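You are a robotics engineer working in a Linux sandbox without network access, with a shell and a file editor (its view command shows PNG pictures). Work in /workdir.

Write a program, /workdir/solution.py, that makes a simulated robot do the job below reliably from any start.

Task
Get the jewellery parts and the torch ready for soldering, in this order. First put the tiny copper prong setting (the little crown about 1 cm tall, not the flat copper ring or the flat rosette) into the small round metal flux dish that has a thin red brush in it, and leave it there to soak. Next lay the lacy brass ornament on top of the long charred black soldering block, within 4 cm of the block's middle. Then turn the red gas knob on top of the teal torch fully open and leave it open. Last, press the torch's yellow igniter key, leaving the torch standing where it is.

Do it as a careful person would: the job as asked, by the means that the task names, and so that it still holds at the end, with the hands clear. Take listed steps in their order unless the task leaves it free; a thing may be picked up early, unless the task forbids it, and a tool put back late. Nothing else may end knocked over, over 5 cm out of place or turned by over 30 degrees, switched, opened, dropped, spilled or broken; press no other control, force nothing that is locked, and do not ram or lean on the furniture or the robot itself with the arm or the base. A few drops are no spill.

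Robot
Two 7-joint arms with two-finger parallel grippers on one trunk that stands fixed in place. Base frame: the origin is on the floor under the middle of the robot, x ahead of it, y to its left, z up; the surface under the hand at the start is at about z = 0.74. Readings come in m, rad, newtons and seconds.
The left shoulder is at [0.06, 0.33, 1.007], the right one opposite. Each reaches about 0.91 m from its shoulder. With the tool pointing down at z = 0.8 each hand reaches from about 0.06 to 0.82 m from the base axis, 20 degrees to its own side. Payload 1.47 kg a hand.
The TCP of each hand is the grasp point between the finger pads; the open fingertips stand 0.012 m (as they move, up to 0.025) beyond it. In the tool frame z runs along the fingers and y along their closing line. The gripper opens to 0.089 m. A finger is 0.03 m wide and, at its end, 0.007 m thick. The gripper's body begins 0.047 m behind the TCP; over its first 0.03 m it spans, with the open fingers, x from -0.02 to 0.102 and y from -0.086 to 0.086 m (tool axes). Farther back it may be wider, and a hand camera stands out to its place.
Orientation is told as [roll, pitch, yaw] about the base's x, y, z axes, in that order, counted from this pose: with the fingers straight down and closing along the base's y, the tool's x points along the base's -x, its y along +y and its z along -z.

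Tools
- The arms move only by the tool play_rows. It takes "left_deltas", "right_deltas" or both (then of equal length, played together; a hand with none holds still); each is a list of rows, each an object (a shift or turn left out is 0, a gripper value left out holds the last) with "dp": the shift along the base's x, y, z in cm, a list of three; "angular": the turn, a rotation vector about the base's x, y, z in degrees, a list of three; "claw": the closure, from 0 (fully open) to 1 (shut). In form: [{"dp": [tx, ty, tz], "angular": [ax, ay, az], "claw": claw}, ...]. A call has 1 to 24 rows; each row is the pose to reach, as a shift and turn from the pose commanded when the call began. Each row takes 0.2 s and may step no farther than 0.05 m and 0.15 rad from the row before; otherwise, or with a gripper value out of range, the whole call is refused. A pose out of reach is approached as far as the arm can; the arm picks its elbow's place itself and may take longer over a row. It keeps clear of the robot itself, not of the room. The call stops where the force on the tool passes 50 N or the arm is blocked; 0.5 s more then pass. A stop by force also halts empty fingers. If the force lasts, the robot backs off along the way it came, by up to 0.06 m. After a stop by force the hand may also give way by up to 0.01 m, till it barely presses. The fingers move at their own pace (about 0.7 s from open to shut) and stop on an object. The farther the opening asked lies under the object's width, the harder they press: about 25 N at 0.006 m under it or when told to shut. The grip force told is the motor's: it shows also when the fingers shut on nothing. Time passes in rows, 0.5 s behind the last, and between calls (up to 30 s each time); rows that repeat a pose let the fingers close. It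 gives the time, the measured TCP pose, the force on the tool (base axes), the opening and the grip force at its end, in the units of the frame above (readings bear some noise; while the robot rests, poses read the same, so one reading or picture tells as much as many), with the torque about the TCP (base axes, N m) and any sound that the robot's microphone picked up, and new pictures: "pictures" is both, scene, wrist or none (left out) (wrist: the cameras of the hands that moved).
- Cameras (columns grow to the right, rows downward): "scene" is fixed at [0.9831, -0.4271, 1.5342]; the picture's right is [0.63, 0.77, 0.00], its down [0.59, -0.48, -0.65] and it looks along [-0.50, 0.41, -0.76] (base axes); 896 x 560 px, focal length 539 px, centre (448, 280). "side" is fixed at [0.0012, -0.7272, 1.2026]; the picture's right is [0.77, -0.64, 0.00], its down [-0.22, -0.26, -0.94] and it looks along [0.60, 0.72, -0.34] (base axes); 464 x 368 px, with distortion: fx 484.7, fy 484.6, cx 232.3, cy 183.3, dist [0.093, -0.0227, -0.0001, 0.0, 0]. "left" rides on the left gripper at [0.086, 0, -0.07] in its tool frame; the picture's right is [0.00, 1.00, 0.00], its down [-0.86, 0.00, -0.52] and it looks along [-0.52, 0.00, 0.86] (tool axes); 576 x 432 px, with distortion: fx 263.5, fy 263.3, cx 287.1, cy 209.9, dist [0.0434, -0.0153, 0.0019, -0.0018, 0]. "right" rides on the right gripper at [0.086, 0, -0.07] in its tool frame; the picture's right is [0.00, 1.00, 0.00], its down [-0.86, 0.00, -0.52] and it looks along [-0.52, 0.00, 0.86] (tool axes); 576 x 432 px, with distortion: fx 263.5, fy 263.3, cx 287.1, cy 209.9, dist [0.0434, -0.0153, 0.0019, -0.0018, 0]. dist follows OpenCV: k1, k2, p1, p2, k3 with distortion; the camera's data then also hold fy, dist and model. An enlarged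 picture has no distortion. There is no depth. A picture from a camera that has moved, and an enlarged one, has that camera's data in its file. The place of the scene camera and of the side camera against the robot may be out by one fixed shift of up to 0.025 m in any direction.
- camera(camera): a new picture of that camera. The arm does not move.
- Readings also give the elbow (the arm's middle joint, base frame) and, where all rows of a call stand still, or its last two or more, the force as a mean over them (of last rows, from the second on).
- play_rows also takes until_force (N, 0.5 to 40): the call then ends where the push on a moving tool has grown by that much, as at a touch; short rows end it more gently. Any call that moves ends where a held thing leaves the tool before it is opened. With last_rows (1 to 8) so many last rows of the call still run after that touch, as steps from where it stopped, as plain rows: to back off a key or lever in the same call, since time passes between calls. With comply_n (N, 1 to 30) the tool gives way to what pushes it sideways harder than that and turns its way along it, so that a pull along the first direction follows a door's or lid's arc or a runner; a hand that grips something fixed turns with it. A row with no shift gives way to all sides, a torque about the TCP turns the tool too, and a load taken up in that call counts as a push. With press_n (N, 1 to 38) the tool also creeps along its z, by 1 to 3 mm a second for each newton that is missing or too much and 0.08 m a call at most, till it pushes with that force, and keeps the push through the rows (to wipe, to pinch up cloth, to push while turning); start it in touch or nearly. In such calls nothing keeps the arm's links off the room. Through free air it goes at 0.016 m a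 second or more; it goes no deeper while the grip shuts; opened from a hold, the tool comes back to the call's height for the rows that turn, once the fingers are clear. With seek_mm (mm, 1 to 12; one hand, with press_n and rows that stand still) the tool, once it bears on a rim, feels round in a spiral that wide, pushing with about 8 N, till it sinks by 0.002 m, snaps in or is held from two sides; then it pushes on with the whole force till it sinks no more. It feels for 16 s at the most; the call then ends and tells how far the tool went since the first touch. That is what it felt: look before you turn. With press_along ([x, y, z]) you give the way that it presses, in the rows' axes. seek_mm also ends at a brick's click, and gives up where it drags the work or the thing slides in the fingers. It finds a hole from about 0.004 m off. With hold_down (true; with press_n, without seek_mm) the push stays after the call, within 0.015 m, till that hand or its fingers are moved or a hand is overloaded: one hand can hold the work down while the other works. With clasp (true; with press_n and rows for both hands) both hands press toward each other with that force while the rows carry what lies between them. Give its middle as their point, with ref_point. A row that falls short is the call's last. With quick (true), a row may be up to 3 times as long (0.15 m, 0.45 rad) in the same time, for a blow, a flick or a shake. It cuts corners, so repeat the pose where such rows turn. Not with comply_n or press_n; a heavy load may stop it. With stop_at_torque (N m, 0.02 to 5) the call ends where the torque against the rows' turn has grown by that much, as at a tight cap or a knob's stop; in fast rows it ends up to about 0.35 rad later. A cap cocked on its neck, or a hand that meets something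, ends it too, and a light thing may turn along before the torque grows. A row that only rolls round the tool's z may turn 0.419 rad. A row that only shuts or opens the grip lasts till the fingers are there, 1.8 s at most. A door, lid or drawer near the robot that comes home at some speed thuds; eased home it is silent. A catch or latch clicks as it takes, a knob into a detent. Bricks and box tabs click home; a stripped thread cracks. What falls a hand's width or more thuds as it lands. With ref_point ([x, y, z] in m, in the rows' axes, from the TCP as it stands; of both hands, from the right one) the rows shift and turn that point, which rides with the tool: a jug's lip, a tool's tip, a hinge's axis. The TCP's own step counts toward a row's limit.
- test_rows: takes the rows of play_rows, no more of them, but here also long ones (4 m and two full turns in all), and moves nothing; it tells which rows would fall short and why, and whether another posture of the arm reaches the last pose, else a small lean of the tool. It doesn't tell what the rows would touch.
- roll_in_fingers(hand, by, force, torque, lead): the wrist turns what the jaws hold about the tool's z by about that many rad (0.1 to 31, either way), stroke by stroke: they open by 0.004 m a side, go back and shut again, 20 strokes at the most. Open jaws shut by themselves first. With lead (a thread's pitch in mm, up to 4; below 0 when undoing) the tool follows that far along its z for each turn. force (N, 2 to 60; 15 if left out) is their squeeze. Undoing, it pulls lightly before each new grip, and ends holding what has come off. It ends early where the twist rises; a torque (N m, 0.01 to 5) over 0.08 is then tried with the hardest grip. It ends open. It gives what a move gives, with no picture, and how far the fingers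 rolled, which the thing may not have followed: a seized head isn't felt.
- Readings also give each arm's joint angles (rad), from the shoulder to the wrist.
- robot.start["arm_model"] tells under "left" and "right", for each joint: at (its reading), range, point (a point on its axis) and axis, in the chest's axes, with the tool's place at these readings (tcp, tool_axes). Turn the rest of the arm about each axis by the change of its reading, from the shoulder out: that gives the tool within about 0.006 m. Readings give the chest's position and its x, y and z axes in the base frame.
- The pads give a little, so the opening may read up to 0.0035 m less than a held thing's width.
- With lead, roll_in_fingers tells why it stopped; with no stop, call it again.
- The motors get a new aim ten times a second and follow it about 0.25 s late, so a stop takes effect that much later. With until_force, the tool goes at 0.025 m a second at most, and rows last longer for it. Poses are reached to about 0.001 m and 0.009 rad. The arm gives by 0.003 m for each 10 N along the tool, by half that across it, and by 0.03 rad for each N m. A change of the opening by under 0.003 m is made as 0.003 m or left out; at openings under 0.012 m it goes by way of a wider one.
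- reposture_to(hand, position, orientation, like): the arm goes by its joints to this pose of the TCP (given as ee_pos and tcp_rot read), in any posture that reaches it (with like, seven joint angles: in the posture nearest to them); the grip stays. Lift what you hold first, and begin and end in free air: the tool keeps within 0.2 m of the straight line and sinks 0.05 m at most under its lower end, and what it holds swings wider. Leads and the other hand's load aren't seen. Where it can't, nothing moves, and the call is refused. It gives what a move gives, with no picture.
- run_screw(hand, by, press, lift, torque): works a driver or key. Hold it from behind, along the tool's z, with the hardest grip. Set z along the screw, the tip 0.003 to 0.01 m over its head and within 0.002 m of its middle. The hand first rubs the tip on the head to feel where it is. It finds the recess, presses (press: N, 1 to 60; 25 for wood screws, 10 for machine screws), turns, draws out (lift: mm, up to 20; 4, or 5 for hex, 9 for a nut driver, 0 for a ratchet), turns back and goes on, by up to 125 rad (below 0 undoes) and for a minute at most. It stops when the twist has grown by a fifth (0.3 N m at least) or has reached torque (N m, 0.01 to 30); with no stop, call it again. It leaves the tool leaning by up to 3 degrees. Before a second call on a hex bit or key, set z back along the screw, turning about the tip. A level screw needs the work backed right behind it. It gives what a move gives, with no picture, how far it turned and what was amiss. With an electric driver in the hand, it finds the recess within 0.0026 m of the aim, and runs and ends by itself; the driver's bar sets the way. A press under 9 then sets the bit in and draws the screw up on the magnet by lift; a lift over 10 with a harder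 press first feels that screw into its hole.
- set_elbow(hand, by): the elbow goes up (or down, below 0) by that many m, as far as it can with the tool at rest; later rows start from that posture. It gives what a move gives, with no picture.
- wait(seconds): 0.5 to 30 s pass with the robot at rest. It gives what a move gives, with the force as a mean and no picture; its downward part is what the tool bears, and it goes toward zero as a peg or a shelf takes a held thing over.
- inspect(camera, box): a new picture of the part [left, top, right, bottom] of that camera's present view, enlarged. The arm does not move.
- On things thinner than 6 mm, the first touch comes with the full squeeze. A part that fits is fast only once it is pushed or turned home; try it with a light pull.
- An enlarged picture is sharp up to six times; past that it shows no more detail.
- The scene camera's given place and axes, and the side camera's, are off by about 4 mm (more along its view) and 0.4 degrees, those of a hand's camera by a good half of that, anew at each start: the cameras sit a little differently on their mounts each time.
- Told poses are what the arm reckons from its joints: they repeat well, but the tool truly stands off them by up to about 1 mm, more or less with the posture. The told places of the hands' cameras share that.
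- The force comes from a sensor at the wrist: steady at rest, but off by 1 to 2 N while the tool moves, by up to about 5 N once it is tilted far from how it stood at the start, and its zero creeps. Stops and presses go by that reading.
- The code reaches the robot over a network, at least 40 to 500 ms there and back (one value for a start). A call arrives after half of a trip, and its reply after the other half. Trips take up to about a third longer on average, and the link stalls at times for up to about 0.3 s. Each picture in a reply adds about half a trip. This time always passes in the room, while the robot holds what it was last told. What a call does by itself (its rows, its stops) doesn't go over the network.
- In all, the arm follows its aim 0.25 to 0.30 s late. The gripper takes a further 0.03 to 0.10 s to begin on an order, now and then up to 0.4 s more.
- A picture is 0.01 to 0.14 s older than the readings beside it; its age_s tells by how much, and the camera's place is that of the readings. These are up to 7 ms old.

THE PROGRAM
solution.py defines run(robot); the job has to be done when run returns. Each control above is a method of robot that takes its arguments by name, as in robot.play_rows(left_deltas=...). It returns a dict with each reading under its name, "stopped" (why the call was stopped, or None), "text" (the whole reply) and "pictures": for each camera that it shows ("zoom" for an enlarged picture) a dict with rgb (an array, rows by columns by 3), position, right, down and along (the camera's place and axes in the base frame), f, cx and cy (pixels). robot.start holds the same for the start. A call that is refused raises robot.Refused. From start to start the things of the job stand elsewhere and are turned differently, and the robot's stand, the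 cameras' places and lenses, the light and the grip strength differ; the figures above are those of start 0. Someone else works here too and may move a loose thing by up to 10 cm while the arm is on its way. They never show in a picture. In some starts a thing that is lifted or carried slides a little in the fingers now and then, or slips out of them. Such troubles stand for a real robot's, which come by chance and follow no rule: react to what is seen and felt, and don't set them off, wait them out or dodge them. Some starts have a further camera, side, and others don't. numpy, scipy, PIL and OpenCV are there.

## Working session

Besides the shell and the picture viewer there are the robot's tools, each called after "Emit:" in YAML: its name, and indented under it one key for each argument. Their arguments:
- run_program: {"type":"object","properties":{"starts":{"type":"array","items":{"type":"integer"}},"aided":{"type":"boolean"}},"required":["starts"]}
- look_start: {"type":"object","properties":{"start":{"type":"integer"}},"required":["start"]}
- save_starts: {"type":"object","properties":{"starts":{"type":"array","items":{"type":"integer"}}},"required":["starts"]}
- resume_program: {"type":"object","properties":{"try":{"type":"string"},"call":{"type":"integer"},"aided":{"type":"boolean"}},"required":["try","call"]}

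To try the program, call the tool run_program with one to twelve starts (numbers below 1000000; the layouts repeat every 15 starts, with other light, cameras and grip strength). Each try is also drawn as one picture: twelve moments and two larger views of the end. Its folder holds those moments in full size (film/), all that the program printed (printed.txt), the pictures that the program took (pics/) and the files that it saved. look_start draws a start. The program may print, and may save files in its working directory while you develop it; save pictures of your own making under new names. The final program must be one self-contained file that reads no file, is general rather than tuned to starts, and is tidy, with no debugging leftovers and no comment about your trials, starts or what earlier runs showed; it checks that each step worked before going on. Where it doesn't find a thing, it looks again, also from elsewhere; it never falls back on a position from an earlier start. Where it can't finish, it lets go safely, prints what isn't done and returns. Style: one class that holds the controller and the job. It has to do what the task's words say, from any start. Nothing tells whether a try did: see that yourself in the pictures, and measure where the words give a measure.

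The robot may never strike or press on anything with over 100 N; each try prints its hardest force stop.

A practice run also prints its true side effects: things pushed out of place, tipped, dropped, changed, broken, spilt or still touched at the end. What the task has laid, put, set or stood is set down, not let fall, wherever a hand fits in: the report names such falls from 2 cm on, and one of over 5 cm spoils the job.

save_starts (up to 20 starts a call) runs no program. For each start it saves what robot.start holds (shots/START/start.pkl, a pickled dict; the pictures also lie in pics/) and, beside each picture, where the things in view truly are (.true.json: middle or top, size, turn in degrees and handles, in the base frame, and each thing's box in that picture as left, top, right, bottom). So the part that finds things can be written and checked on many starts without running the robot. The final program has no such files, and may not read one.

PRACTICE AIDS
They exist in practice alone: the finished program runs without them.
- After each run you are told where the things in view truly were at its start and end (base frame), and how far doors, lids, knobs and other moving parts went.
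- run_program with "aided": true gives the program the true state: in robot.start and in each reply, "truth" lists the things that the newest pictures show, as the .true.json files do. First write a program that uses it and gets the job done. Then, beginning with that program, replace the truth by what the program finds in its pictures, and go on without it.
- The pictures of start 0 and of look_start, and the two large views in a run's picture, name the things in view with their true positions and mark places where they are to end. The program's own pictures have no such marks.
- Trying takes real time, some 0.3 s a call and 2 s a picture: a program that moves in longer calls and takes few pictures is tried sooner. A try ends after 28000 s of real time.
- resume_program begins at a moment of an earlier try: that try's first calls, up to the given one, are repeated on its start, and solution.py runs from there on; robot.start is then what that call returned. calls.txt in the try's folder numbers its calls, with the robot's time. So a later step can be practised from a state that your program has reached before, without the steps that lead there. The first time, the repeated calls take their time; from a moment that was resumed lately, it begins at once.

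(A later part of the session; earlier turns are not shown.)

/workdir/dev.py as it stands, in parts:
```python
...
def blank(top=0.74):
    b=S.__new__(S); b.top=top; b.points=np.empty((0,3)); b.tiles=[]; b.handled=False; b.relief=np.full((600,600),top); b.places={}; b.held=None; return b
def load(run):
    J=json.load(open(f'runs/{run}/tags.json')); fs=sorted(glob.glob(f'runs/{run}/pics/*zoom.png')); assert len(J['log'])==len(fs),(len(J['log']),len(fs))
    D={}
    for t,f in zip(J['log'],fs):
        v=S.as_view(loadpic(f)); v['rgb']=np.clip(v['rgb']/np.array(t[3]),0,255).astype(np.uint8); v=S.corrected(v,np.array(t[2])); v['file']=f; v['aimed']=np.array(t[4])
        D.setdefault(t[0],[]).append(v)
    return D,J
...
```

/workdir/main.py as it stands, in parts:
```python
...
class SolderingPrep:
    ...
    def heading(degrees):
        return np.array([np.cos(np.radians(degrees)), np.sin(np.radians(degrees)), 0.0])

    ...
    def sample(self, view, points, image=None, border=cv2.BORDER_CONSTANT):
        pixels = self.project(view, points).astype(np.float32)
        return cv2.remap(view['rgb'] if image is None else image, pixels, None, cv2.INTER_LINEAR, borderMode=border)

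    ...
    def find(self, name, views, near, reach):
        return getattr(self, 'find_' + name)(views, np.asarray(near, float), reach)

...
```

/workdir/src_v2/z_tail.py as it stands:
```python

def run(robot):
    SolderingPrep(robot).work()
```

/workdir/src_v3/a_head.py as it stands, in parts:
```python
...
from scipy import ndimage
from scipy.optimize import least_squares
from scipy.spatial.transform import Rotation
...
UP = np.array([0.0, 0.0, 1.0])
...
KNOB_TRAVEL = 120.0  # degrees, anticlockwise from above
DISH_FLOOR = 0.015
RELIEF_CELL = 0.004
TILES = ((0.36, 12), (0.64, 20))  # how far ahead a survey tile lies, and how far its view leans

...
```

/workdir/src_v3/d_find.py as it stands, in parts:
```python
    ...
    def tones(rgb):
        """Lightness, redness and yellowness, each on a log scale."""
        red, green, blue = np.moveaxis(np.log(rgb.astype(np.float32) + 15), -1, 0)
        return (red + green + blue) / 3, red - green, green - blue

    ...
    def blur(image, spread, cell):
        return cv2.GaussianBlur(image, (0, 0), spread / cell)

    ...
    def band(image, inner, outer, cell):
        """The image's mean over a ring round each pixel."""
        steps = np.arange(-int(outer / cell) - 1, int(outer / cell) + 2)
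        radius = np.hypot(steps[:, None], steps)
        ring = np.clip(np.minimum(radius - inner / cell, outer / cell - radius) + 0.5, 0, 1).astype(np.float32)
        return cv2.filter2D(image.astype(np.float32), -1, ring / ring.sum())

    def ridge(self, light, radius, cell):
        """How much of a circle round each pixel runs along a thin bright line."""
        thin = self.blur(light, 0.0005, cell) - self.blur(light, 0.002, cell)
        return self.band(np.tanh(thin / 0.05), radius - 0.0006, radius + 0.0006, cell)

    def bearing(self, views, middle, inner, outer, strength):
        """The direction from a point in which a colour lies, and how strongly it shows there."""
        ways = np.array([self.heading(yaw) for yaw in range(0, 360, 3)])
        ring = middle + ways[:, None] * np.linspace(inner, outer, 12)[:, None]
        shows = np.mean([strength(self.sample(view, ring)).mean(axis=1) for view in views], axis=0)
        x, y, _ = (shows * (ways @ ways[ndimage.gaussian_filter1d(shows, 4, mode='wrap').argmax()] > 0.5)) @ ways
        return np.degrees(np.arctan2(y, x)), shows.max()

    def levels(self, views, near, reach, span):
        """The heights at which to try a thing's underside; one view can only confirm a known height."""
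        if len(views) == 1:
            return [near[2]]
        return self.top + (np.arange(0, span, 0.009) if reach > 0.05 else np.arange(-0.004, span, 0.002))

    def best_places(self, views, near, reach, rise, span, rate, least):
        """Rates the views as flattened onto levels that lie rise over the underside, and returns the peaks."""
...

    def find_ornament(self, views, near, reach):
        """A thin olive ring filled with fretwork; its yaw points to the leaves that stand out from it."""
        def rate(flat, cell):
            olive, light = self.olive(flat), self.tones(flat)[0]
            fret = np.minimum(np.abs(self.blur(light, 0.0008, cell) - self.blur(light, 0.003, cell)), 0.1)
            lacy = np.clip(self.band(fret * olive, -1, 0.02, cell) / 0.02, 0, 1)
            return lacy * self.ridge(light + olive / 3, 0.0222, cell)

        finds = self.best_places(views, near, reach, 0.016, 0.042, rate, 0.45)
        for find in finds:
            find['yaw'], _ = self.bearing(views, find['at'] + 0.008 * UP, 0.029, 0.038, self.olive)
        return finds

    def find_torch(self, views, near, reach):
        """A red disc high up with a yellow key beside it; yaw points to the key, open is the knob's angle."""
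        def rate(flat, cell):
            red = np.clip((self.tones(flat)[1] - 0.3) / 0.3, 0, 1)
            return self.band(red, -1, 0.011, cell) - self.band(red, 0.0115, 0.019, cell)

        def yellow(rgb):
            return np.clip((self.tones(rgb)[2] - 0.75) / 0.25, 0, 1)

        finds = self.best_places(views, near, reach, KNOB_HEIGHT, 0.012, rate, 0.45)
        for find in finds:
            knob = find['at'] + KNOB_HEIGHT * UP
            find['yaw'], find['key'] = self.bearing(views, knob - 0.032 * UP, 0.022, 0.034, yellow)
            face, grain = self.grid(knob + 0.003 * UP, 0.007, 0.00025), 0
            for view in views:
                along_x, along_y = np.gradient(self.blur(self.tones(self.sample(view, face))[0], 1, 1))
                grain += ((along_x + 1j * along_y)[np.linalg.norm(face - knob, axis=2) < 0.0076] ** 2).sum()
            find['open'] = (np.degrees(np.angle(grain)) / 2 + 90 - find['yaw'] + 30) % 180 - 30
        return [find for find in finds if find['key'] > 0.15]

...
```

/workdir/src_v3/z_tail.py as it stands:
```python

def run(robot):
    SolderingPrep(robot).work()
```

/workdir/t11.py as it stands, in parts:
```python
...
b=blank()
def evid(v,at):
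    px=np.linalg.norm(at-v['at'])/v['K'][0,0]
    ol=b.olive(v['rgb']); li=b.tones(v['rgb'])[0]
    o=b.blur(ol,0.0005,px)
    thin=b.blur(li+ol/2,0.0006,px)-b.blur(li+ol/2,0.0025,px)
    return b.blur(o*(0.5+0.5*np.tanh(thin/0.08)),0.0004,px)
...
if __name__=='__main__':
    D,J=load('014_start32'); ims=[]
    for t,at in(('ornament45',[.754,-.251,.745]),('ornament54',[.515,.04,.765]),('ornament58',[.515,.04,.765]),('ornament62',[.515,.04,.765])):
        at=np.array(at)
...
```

View /workdir/v/a.png

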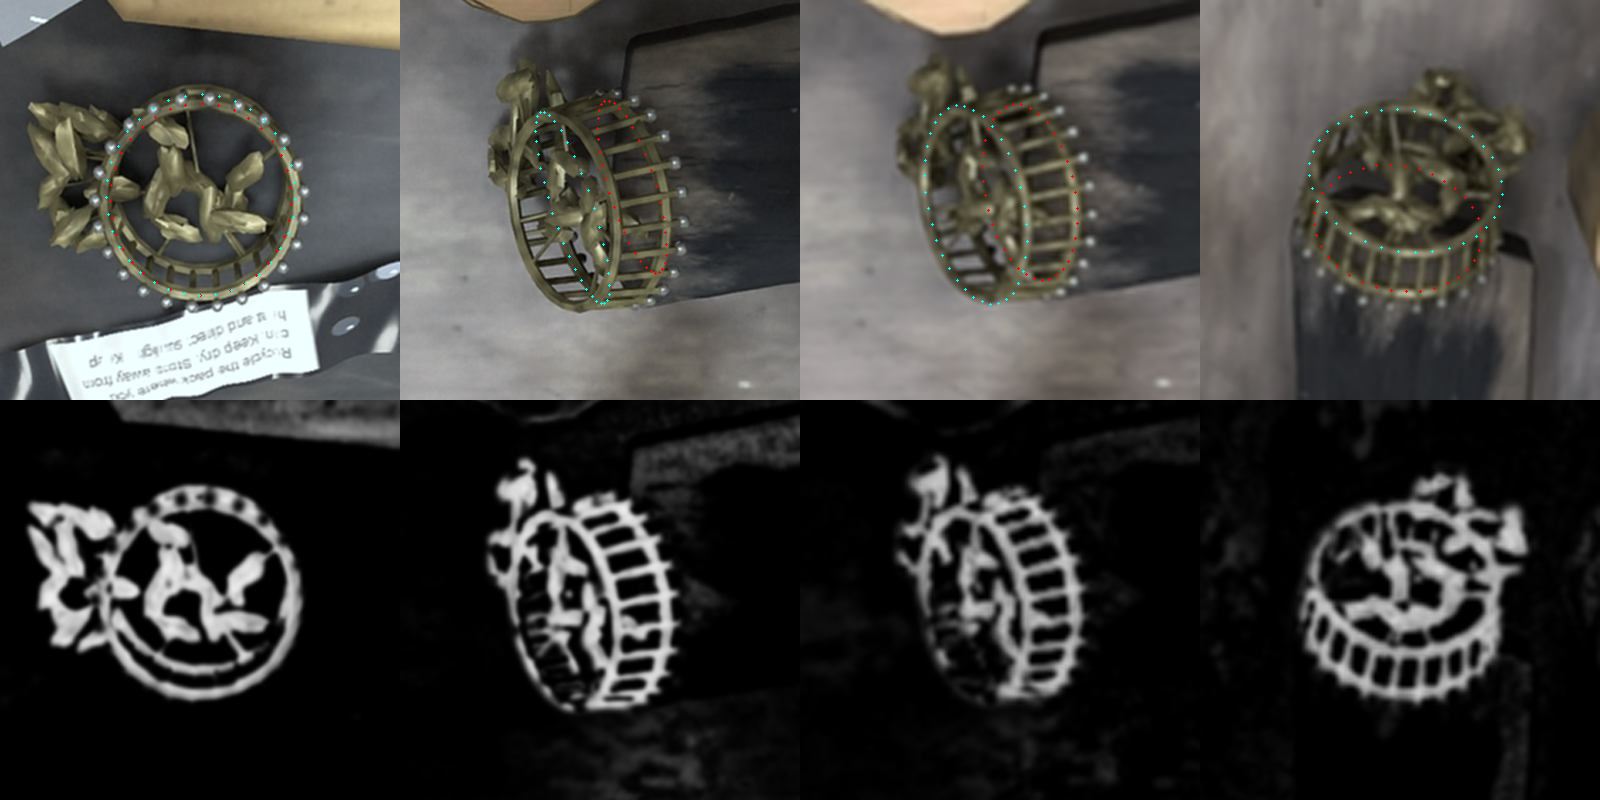

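```bash
cd /workdir; cat > t12.py <<'EOF'
from t11 import *
ims=[]
for run in ['014_start32','014_start34','013_start35','013_start37','013_start39','013_start40']:
    D,J=load(run); b.top=J['top']
    for t in [t for t in D if t.startswith('ornament')][:2]:
        V=D[t]; f=b.find('ornament',V,V[0]['aimed']-[0,0,.01],0.04)
        if not f: continue
        f=f[0]; E=[evid(v,f['at']) for v in V]
        W=np.array([b.heading(f['yaw']+y) for y in range(50,311,3)])
        rs=np.arange(0.012,0.03,0.0005); hs=np.arange(-0.006,0.026,0.001)
        S_=np.array([[np.mean([b.sample(v,(f['at']+r*W+h*main.UP)[None],e).mean() for v,e in zip(V,E)]) for r in rs] for h in hs])
        ims.append(S_)
m=np.mean(ims,0); print('r   ',(rs*1000)[10:26]); 
for h,row in list(zip(hs,m))[::2]: print('%3.0f'%(h*1000),(row[10:26]*100).round().astype(int))
EOF
python3 t12.py
```

```text
r    [17.  17.5 18.  18.5 19.  19.5 20.  20.5 21.  21.5 22.  22.5 23.  23.5 24.  24.5]
 -6 [29 28 27 26 25 24 22 20 18 18 20 22 25 26 25 22]
 -4 [24 23 23 24 24 25 25 24 22 23 26 28 28 26 22 18]
 -2 [19 19 20 21 23 25 27 29 31 32 33 32 28 22 17 13]
  0 [16 16 17 19 22 25 30 37 43 42 37 30 22 16 13 12]
  2 [12 14 15 17 21 27 37 47 51 47 36 24 16 13 13 15]
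  4 [10 11 13 17 24 35 46 51 49 43 32 21 15 15 17 19]
  6 [ 9  9 12 20 32 42 48 47 41 34 29 25 22 21 22 24]
  8 [10 12 17 26 35 41 43 39 33 30 30 32 32 30 29 26]
 10 [16 19 23 26 29 31 34 33 32 33 36 40 42 38 32 25]
 12 [23 23 23 21 19 20 26 32 36 41 47 50 46 39 29 19]
 14 [26 23 19 15 13 13 20 34 47 55 57 52 44 32 20 11]
 16 [25 20 16 12 10 12 22 42 59 62 57 49 36 21 11  7]
 18 [22 18 14 12 13 20 34 48 57 58 51 39 26 15  9  7]
 20 [20 16 15 18 24 33 41 46 48 46 40 30 21 15 10  7]
 22 [19 20 23 29 35 39 40 38 36 33 30 26 21 16 11  8]
 24 [24 27 32 35 37 36 33 30 26 24 23 22 20 17 13 10]
```

```bash
cd /workdir; cat > t12.py <<'EOF'
from t11 import *
W=np.array([b.heading(y) for y in range(0,360,10)]); U=main.UP
ring=lambda r,h: np.vstack([r*W-h*U,r*W+h*U])
def fit2(V,at,seed,neg,strategy,pop,it,span=0.015,E=None):
    M=np.vstack([ring(.0212,.0068),ring(.0262,.0085)]); w=np.r_[np.ones(72),-neg*np.ones(72)]/72
    def cost(X):
        R=Rotation.from_rotvec(np.c_[X[3:].T,0*X[0]]).as_matrix()
        P=M@R.transpose(0,2,1)+X[:3].T[:,None]
        return -np.mean([b.sample(v,P,e)@w for v,e in zip(V,E)],axis=0)
    r=differential_evolution(cost,[(at[0]-span,at[0]+span),(at[1]-span,at[1]+span),(.74,.81),(-1.7,1.7),(-1.7,1.7)],strategy=strategy,popsize=pop,maxiter=it,tol=0,vectorized=True,updating='deferred',polish=False,seed=seed,mutation=(0.3,0.7),recombination=0.9)
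    a=Rotation.from_rotvec([*r.x[3:],0]).apply(U); a*=np.sign(a[2])
    return r.x[:3],a,-r.fun
if __name__=='__main__':
  D,J=load('014_start32'); D2,_=load('014_start34')
  T=[t for t in D2 if t.startswith('ornament')]
  cases=[(D['ornament45'],[.753,-.257,.745]),(D['ornament54'],[.515,.037,.765]),(D['ornament58'],[.515,.037,.765]),(D['ornament62'],[.515,.037,.765]),(D2[T[1]],[.489,.215,.78])]
  for neg,st,pop,it in((0,'rand1bin',60,200),(0.5,'rand1bin',60,200),(1,'rand1bin',60,200),(0.5,'best1bin',200,40)):
    print(neg,st,pop,it)
    for V,at in cases:
        at=np.array(at); E=[evid(v,at) for v in V]; t0=time.time(); R=[fit2(V,at,s,neg,st,pop,it,E=E) for s in range(6)]
        k=np.argmax([r[2] for r in R]); ok=sum(np.linalg.norm(r[0]-R[k][0])<0.003 and abs(r[1]@R[k][1])>0.99 for r in R)
        print('  ',ok,R[k][0].round(4),R[k][1].round(2),np.round(sorted(r[2] for r in R),2)[[0,-1]],round((time.time()-t0)/6,1))
EOF
python3 t12.py
```

```text
0 rand1bin 60 200
   6 [ 0.7482 -0.2602  0.7451] [ 0.9  -0.31  0.31] [0.52 0.52] 1.1
   6 [0.518  0.0377 0.7739] [ 0.02 -0.81  0.58] [0.61 0.61] 1.2
   6 [0.5205 0.0378 0.7719] [ 0.03 -0.82  0.57] [0.49 0.49] 1.1
   6 [0.5197 0.0382 0.7714] [ 0.02 -0.84  0.54] [0.55 0.55] 1.1
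   6 [0.4901 0.2074 0.7761] [ 0.95 -0.05  0.32] [0.57 0.57] 1.2
0.5 rand1bin 60 200
   6 [ 0.7535 -0.2509  0.7465] [ 0.01 -0.01  1.  ] [0.51 0.51] 1.2
   6 [0.5181 0.0377 0.7735] [ 0.02 -0.8   0.59] [0.51 0.51] 1.2
   6 [0.5208 0.0378 0.7711] [ 0.03 -0.8   0.59] [0.41 0.41] 1.2
   6 [0.5198 0.0384 0.7706] [ 0.02 -0.84  0.54] [0.47 0.47] 1.2
   6 [0.4873 0.2204 0.7823] [ 0.01 -0.02  1.  ] [0.54 0.54] 1.1
1 rand1bin 60 200
   6 [ 0.7534 -0.251   0.751 ] [-0.37  0.02  0.93] [0.47 0.47] 1.1
   6 [0.5183 0.0376 0.7728] [ 0.02 -0.8   0.6 ] [0.42 0.42] 1.1
   6 [0.521  0.0377 0.7706] [ 0.03 -0.8   0.6 ] [0.34 0.34] 1.1
   6 [0.5196 0.037  0.7747] [ 0.   -0.32  0.95] [0.41 0.41] 1.1
   1 [0.4872 0.2204 0.7824] [ 0.01 -0.02  1.  ] [0.47 0.48] 1.1
0.5 best1bin 200 40
   1 [ 0.7536 -0.2509  0.7464] [ 0.01 -0.01  1.  ] [0.39 0.51] 1.0
   4 [0.5181 0.0377 0.7734] [ 0.02 -0.8   0.59] [0.36 0.51] 1.1
   6 [0.5208 0.0377 0.7711] [ 0.03 -0.8   0.59] [0.41 0.41] 1.0
   1 [0.5198 0.0385 0.7704] [ 0.01 -0.84  0.54] [0.45 0.47] 1.1
   2 [0.4873 0.2204 0.7824] [ 0.01 -0.02  1.  ] [0.43 0.54] 1.0
```

```bash
cd /workdir; python3 - <<'EOF'
import re
p='src/d_find.py'; s=open(p).read()
a=s.index("    def find_ornament("); b=s.index("    def find_torch(")
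new='''    def fretwork(self, rgb, cell):
        """How much each pixel looks like part of a thin olive bar."""
        olive = self.olive(rgb)
        light = self.tones(rgb)[0] + olive / 2
        thin = self.blur(light, 0.0006, cell) - self.blur(light, 0.0025, cell)
        return self.blur(self.blur(olive, 0.0005, cell) * (1 + np.tanh(thin / 0.08)) / 2, 0.0004, cell)

    def hoops(self, radius, height):
        return np.array([radius * self.heading(yaw) + side * height / 2 * UP for side in (-1, 1) for yaw in range(0, 360, 10)])

    def fit_cage(self, views, near, lowest, highest):
        """The middle and the tilt at which the ornament's two hoops lie on olive bars and have none round them."""
        bars = [self.fretwork(view['rgb'], np.linalg.norm(near - view['at']) / view['K'][0, 0]) for view in views]
        model, weights = np.vstack([self.hoops(0.0212, 0.0136), self.hoops(0.0262, 0.017)]), np.repeat([2, -1], 72) / 72

        def misfit(trials):
            points = model @ Rotation.from_rotvec(trials[3:].T @ np.eye(2, 3)).as_matrix().transpose(0, 2, 1) + trials[:3].T[:, None]
            return -np.mean([self.sample(view, points, image) @ weights for view, image in zip(views, bars)], axis=0)

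        bounds = [(middle - 0.016, middle + 0.016) for middle in near[:2]] + [(lowest, highest)] + [(-1.7, 1.7)] * 2
        best = differential_evolution(misfit, bounds, strategy='rand1bin', maxiter=200, popsize=60, mutation=(0.3, 0.7),
                                      recombination=0.9, seed=0, polish=False, updating='deferred', vectorized=True)
        return -best.fun, best.x[:3], Rotation.from_rotvec([*best.x[3:], 0])

    def find_cage(self, views, near, reach):
        def rate(flat, cell):
            bars = self.fretwork(flat, cell)
            return self.band(np.abs(bars - self.blur(bars, 0.002, cell)), -1, 0.026, cell) / 0.15

        finds = []
        for rough in self.best_places(views, near, reach, 0.009, 0.042, rate, 0.3)[:2]:
            lowest, highest = near[2] + np.array([0.008, 0.01]) if len(views) == 1 else self.top + np.array([0, 0.07])
            score, middle, turn = self.fit_cage(views, rough['at'], lowest, highest)
            finds.append({'score': score, 'at': middle - 0.009 * UP, 'axis': turn.apply(UP), 'rough': rough})
        return finds

'''
s=s[:b]+new+s[b:]; open(p,'w').write(s)
p='src/a_head.py'; s=open(p).read(); s=s.replace("import least_squares","import differential_evolution, least_squares"); open(p,'w').write(s)
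EOF
cat > t12.py <<'EOF'
from dev import *
np.set_printoptions(suppress=True,linewidth=170)
b=blank()
for run in sys.argv[1:]:
    D,J=load(run); b.top=J['top']; out=[]
    for t in D:
        if not(t.startswith('ornament') or t.startswith('hoverorn') or t=='survey22'): continue
        if run=='014_start32' and t[0]=='o' and int(t[8:])>70: continue
        V=D[t]; near=V[0]['aimed']-[0,0,.01]; reach=0.04 if len(V)>1 else 0.015
        if t=='survey22': near=near+[.06,0,.01]; reach=.3
        elif run=='014_start32' and t[0]=='o' and int(t[8:])>54: reach=.27
        f=b.find('ornament',V,near,reach); t0=time.time(); G=b.find('cage',V,near,reach)
        if not G: out.append(t[:2]+' NONE'); continue
        g=max(G,key=lambda g:g['score'])
        out.append('%s %.2f r%.2f t%.0f d%s%s'%(t[:2],g['score'],g['rough']['score'],np.degrees(np.arccos(abs(g['axis'][2]))),((g['at']-f[0]['at'])*1000).round().astype(int) if f else g['at'].round(3),''.join(' (%.2f r%.2f)'%(h['score'],h['rough']['score']) for h in G if h is not g)))
    print(run[:3],run[9:],' | '.join(out))
EOF
(python3 t12.py 014_start32 014_start34 014_start41 014_start43 014_start44 013_start35 013_start37 013_start39 013_start40 > /tmp/o1 &  python3 t12.py 013_start42 013_start43 013_start44 012_start31 012_start33 012_start34 012_start36 012_start38 > /tmp/o2; wait); cat /tmp/o1 /tmp/o2
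```

```text
014 32 su 0.70 r1.01 t37 d[ 1  1 -1] (0.60 r0.87) | or 1.02 r1.26 t2 d[-1  0  3] | ho 1.23 r1.35 t2 d[-1  1  1] | or 1.03 r1.24 t54 d[0.518 0.038 0.764] | or 0.82 r1.06 t54 d[0.521 0.038 0.762] (0.36 r0.64) | or 0.94 r1.25 t57 d[0.52  0.038 0.762] (0.60 r0.68) | or 0.69 r0.96 t56 d[0.522 0.037 0.762] (0.24 r0.31) | or 0.65 r0.69 t22 d[0.38  0.064 0.757] (0.60 r0.71)
014 34 su 0.69 r0.85 t84 d[-240  -82   -5] (0.67 r0.94) | or 1.04 r1.26 t1 d[-1  0  2] | ho 1.25 r1.36 t1 d[-1  1  1] | or 1.08 r1.30 t2 d[-1  0  1]
014 41 su 0.68 r0.77 t79 d[-239  -82    1] (0.63 r0.84) | or 0.95 r1.22 t24 d[0 0 4] | ho 1.24 r1.33 t1 d[0 0 1] | or 1.14 r1.33 t0 d[-1  0  1]
014 43 su 0.63 r0.89 t63 d[ -4 -11  -3] (0.31 r0.48) | or 0.93 r1.08 t13 d[-1  0  9] | ho 1.11 r1.20 t1 d[-1  1  1] | or 1.01 r1.17 t1 d[0 0 0]
014 44 su 0.70 r1.02 t37 d[ 2 -1 -2] (0.64 r0.86) | or 0.96 r1.23 t2 d[-1  0  3] | ho 1.16 r1.31 t1 d[-1  1  1] | or 1.10 r1.28 t1 d[0 0 1]
013 35 su 0.65 r0.89 t60 d[ -4 -11  -2] (0.40 r0.83) | or 0.90 r1.11 t19 d[0 0 4] | ho 0.96 r1.22 t0 d[0 0 0] | ho 0.88 r1.18 t1 d[0 0 0] | or 1.15 r1.26 t11 d[-1  0  9]
013 37 su 0.66 r0.86 t61 d[ -4 -10  -1] (0.47 r0.66) | or 0.95 r1.15 t20 d[0 0 6] | ho 1.05 r1.27 t0 d[0 0 0] | ho 1.02 r1.26 t1 d[0 1 1] | or 1.10 r1.24 t13 d[0 0 7]
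013 39 su 0.66 r0.96 t35 d[ 2  0 -1] (0.57 r0.86) | or 0.93 r1.20 t21 d[0 0 4] | ho 0.98 r1.25 t1 d[0 0 0] | ho 0.93 r1.22 t2 d[1 1 1] | or 1.13 r1.23 t11 d[0 0 7]
013 40 su 0.63 r0.80 t62 d[ -5 -11  -1] (0.59 r0.65) | or 0.90 r1.10 t19 d[0 0 4] | ho 0.94 r1.17 t0 d[0 0 0] | ho 0.92 r1.15 t1 d[0 0 0] | or 1.09 r1.19 t1 d[ 0  0 -1]
013 42 su 0.64 r0.89 t60 d[ -4 -11  -3] (0.45 r0.80) | or 0.94 r1.14 t19 d[-1  0  6] | ho 1.01 r1.24 t0 d[0 0 0] | ho 0.94 r1.21 t1 d[1 1 1] | or 0.93 r1.13 t19 d[0 0 4] | ho 1.01 r1.24 t1 d[0 0 0] | ho 0.93 r1.21 t1 d[-1  0 -1] | or 1.13 r1.23 t1 d[0 0 0]
013 43 su 0.63 r0.88 t25 d[ 2  0 -1] (0.31 r0.46) | or 0.92 r1.05 t13 d[0 0 7] | ho 0.99 r1.21 t1 d[0 1 1] | ho 0.93 r1.19 t1 d[1 1 1] | or 1.12 r1.21 t1 d[-1  0  2]
013 44 su 0.69 r1.02 t36 d[ 2  0 -2] (0.65 r0.84) | or 0.94 r1.20 t0 d[0 0 1] | ho 1.04 r1.26 t1 d[0 0 0] | ho 0.98 r1.26 t2 d[1 1 1] | or 1.08 r1.17 t12 d[0 0 7]
012 31 su 0.59 r0.79 t65 d[ -5 -12  -1] (0.32 r0.47) | or 0.91 r1.04 t14 d[0 0 8] | ho 0.96 r1.18 t2 d[1 1 1] | or 1.08 r1.20 t14 d[-1  0  8]
012 33 su 0.63 r0.82 t61 d[ -4 -10  -2] (0.57 r0.69) | or 0.91 r1.11 t19 d[0 0 6] | ho 0.99 r1.21 t0 d[0 0 0] | or 1.11 r1.23 t14 d[-1  0  7]
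012 34 su 0.66 r0.84 t87 d[-241  -81    1] (0.64 r0.95) | or 0.94 r1.21 t22 d[-1  0  6] | ho 1.05 r1.32 t0 d[0 0 1] | or 1.15 r1.25 t11 d[0 0 8]
012 36 su 0.66 r0.87 t59 d[ -5 -11  -1] (0.41 r0.68) | or 0.95 r1.14 t19 d[-1  0  7] | ho 1.04 r1.27 t1 d[0 0 0] | or 1.13 r1.22 t12 d[0 0 8]
012 38 su 0.71 r0.85 t75 d[-235  -79   -4] (0.64 r0.98) | or 0.94 r1.21 t24 d[0 0 4] | ho 1.03 r1.28 t1 d[0 0 0] | or 0.93 r1.20 t21 d[0 0 4] | ho 1.02 r1.28 t35 d[0 0 1] | or 1.12 r1.22 t12 d[0 0 7]
```

```bash
cd /workdir; cp src_v3/d_find.py src/d_find.py; python3 - <<'EOF'
def sub(p,*pairs):
    s=open(p).read()
    for a,b in pairs:
        assert s.count(a)==1,(p,a,s.count(a)); s=s.replace(a,b)
    open(p,'w').write(s)
def between(p,a,b,new):
    s=open(p).read(); i=s.index(a); j=s.index(b,i); open(p,'w').write(s[:i]+new+s[j:])
open('ed.py','w').write('''def sub(p,*pairs):
    p='src/'+p; s=open(p).read()
    for a,b in pairs:
        assert s.count(a)==1,(p,a,s.count(a)); s=s.replace(a,b)
    open(p,'w').write(s)
def between(p,a,b,new):
    p='src/'+p; s=open(p).read(); i=s.index(a); j=s.index(b,i); open(p,'w').write(s[:i]+new+s[j:])
''')
between('src/d_find.py',"    def find_ornament(","    def find_torch(",'''    def fretwork(self, rgb, cell):
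        """How much each pixel looks like part of a thin olive bar."""
        olive = self.olive(rgb)
        light = self.tones(rgb)[0] + olive / 2
        thin = self.blur(light, 0.0006, cell) - self.blur(light, 0.0025, cell)
        return self.blur(self.blur(olive, 0.0005, cell) * (1 + np.tanh(thin / 0.08)) / 2, 0.0004, cell)

    def hoops(self, radius, apart):
        return np.array([radius * self.heading(yaw) + side * apart * UP
                         for side in (-0.5, 0.5) for yaw in range(0, 360, 10)])

    def fit_cage(self, views, near, levels):
        """The place and tilt at which the ornament's two hoops lie on olive bars and have none round them."""
        bars = [self.fretwork(view['rgb'], np.linalg.norm(near - view['at']) / view['K'][0, 0]) for view in views]
        model = np.vstack([self.hoops(0.0212, 0.0136), self.hoops(0.0262, 0.017)])
        weights = np.repeat([1.4, -0.7], len(model) // 2) / (len(model) // 2)

        def misfit(trials):
            turns = Rotation.from_rotvec(trials[3:].T @ np.eye(2, 3)).as_matrix()
            points = model @ turns.transpose(0, 2, 1) + trials[:3].T[:, None] + ORNAMENT_MIDDLE
            return -np.mean([self.sample(view, points, image) @ weights for view, image in zip(views, bars)], axis=0)

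        bounds = [(v - 0.016, v + 0.016) for v in near[:2]] + [(levels[0], levels[-1])] + [(-1.7, 1.7)] * 2
        best = differential_evolution(misfit, bounds, strategy='rand1bin', maxiter=200, popsize=60, seed=0,
                                      mutation=(0.3, 0.7), recombination=0.9, polish=False,
                                      updating='deferred', vectorized=True)
        return {'score': -best.fun, 'at': best.x[:3], 'turn': Rotation.from_rotvec([*best.x[3:], 0]).as_matrix()}

    def find_ornament(self, views, near, reach):
        """A cage of two olive hoops round fretwork, flat or else tilted; turn has its leaves along x and its axis on z."""
        def lacy(flat, cell):
            bars = self.fretwork(flat, cell)
            return self.band(np.abs(bars - self.blur(bars, 0.002, cell)), -1, 0.026, cell) / 0.15

        def level_hoop(flat, cell):
            light = self.tones(flat)[0] + self.olive(flat) / 3
            return np.minimum(lacy(flat, cell) / 0.7, 1) * self.ridge(light, 0.0222, cell)

        finds = [dict(find, turn=np.eye(3)) for find in self.best_places(views, near, reach, 0.016, 0.042, level_hoop, 0.45)]
        if self.handled and not (finds and finds[0]['score'] > 0.8):
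            finds += [self.fit_cage(views, find['at'], self.levels(views, near, 0, 0.06))
                      for find in self.best_places(views, near, reach, 0.016, 0.042, lacy, 0.6)[:2]]
        leaves = [radius * self.heading(yaw) for radius in (0.028, 0.031, 0.034) for yaw in range(-32, 33, 4)]
        for find in finds:
            middle = find['at'] + ORNAMENT_MIDDLE
            find['yaw'], _ = self.bearing(views, middle, 0.029, 0.038, self.olive, find['turn'])
            find['turn'] = find['turn'] @ Rotation.from_euler('z', find['yaw'], degrees=True).as_matrix()
            find['leaves'] = middle + leaves @ find['turn'].T
            find['body'] = np.vstack([middle + self.hoops(0.0235, 0.018) @ find['turn'].T, find['leaves'][::3]])
        least = 0.4 if reach > 0.05 else 0.55
        return sorted((find for find in finds if find['score'] > least), key=lambda find: -find['score'])

''')
sub('src/d_find.py',
("def bearing(self, views, middle, inner, outer, strength):","def bearing(self, views, middle, inner, outer, strength, turn=np.eye(3)):"),
('''"""The direction from a point in which a colour lies, and how strongly it shows there."""''','''"""The direction from a point in which a colour lies, in a turned plane, and how strongly it shows there."""'''),
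("ring = middle + ways[:, None] *","ring = middle + (ways @ turn.T)[:, None] *"))
sub('src/a_head.py',("DISH_FLOOR = 0.015\n","DISH_FLOOR = 0.015\nORNAMENT_MIDDLE = 0.009 * UP\n"))
EOF
cat > t12.py <<'EOF'
from dev import *
np.set_printoptions(suppress=True,linewidth=170)
b=blank(); b.handled=True
for run in sys.argv[1:]:
    D,J=load(run); b.top=J['top']; out=[]
    for t in D:
        if not(t.startswith('ornament') or t.startswith('hoverorn') or t=='survey22' or t in('dish30','setting26')): continue
        if run=='014_start32' and t[0]=='o' and int(t[8:])>70: continue
        V=D[t]; near=V[0]['aimed']-[0,0,.01]; reach=0.04 if len(V)>1 else 0.015
        if t=='survey22': near=near+[.06,0,.01]; reach=.3
        elif run=='014_start32' and t[0]=='o' and int(t[8:])>54: reach=.27
        G=b.find('ornament',V,near,reach)
        out.append(t[:2]+' '+','.join('%.2f'%g['score']+(' t%.0f'%np.degrees(np.arccos(abs(g['turn'][2,2]))) if g['turn'][2,2]<1 else '') for g in G))
    print(run[:3],run[9:],' | '.join(out))
EOF
(python3 t12.py 014_start32 014_start34 014_start41 014_start43 013_start35 013_start37  > /tmp/o1 &  python3 t12.py 013_start42 013_start44 012_start31 012_start33 012_start36 012_start38 > /tmp/o2; wait); cat /tmp/o1 /tmp/o2
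```

```text
014 32 su 0.77,0.49 t36,0.45 t63 | se  | di 0.73,0.56 t14 | or 0.97 | ho 0.94 | or 0.72 t54 | or 0.57 t54 | or 0.65 t58,0.41 t29 | or 0.48 t56 | or 0.45 t23,0.42 t55
014 34 su 0.80,0.47 t84,0.47 t35 | se  | di 0.73 | or 0.94 | ho 0.91 | or 0.97
014 41 su 0.74,0.47 t79,0.44 t56 | se  | di 0.74 t0,0.58 t16 | or 0.89 | ho 0.88 | or 0.98
014 43 su 0.83 | se  | di 0.71,0.55 t14 | or 0.97 | ho 0.89 | or 0.98 t0
013 35 su 0.82 | or 0.97 | ho 0.95 | ho 0.96 | or 0.99
013 37 su 0.81 | or 0.95 | ho 0.97 | ho 0.96 | or 0.98
013 42 su 0.80,0.45 t60,0.44 t62 | or 0.96 | ho 0.96 t0 | ho 0.97 | or 0.96 | ho 0.94 | ho 0.94 t0 | or 0.99
013 44 su 0.82 | or 0.96 | ho 0.97 t0 | ho 0.95 | or 0.98
012 31 su 0.87 t0 | or 0.98 | ho 0.97 | or 0.97
012 33 su 0.81 | or 0.96 | ho 0.96 | or 0.98
012 36 su 0.87 | or 0.97 | ho 0.96 | or 0.99
012 38 su 0.80,0.50 t76,0.45 t56 | or 0.95 | ho 0.96 | or 0.95 | ho 0.97 t0 | or 0.99
```

```bash
cd /workdir; python3 - <<'EOF'
from ed import *
sub('d_find.py',("-1, 0.026, cell) / 0.15","-1, 0.018, cell) / 0.15"))
EOF
cat > t13.py <<'EOF'
from dev import *
np.set_printoptions(suppress=True,linewidth=170)
b=blank(); b.handled=True
def lacy(flat, cell):
    bars = b.fretwork(flat, cell)
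    return b.band(np.abs(bars - b.blur(bars, 0.002, cell)), -1, 0.018, cell) / 0.15
for run in sys.argv[1:]:
    D,J=load(run); b.top=J['top']; out=[]
    for t in D:
        if not(t.startswith('ornament') or t=='survey22' or t=='survey18' or t in('dish30','setting26')): continue
        if run=='014_start32' and t[0]=='o' and int(t[8:])>66: continue
        V=D[t]; near=V[0]['aimed']-[0,0,.01]; reach=0.04 if len(V)>1 else 0.015
        if t[:2]=='su': near=near+[.06,0,.01]; reach=.3
        elif run=='014_start32' and t[0]=='o' and int(t[8:])>54: reach=.27
        G=b.find('ornament',V,near,reach); R=b.best_places(V,near,reach,.016,.042,lacy,.2)
        out.append(t[:2]+' '+','.join('%.2f'%g['score']+(' t%.0f'%np.degrees(np.arccos(abs(g['turn'][2,2]))) if g['turn'][2,2]<.999 else '') for g in G)+' r'+','.join('%.2f'%r['score'] for r in R[:3]))
    print(run[:3],run[9:],' | '.join(out))
EOF
(python3 t13.py 014_start32 014_start34 014_start41  > /tmp/o1 &  python3 t13.py 014_start43 013_start35 012_start31 012_start38 > /tmp/o2; wait); cat /tmp/o1 /tmp/o2
```

```text
014 32 su 0.48 t86 r0.75,0.67,0.65 | su 0.77,0.43 t62,0.41 t59 r1.11,1.05,0.88 | se  r | di 0.55 t13 r0.65 | or 0.97 r1.38 | or 0.72 t53 r1.45 | or 0.57 t53 r1.33,0.67,0.39 | or 0.65 t58 r1.37,0.72,0.38 | or 0.48 t56 r1.32,0.46,0.29
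014 34 su 0.53 t56,0.49 t25 r0.71,0.62,0.61 | su 0.80,0.43 t61,0.42 t59 r1.05,1.03,0.90 | se  r | di  r0.64 | or 0.94 r1.38 | or 0.97 r1.46
014 41 su 0.53 t88 r0.64,0.52,0.49 | su 0.74,0.47 t78,0.44 t56 r0.97,0.92,0.81 | se  r | di 0.58 t16 r0.64 | or 0.89 r1.35 | or 0.98 r1.49
014 43 su 0.57 t65 r0.79,0.78,0.76 | su 0.83 r1.02,0.54,0.37 | se  r | di  r0.62 | or 0.97 r1.21 | or 0.98 r1.31
013 35 su 0.49 t87 r0.86,0.74,0.66 | su 0.82 r1.01,0.93,0.56 | or 0.97 r1.22 | or 0.99 r1.36
012 31 su 0.44 t63 r0.77,0.73,0.72 | su 0.87 r0.91,0.51,0.35 | or 0.98 r1.16 | or 0.97 r1.30
012 38 su 0.56 t56 r0.76,0.62,0.60 | su 0.80,0.49 t78,0.45 t56 r1.11,1.02,0.87 | or 0.95 r1.33 | or 0.95 r1.33 | or 0.99 r1.31
```

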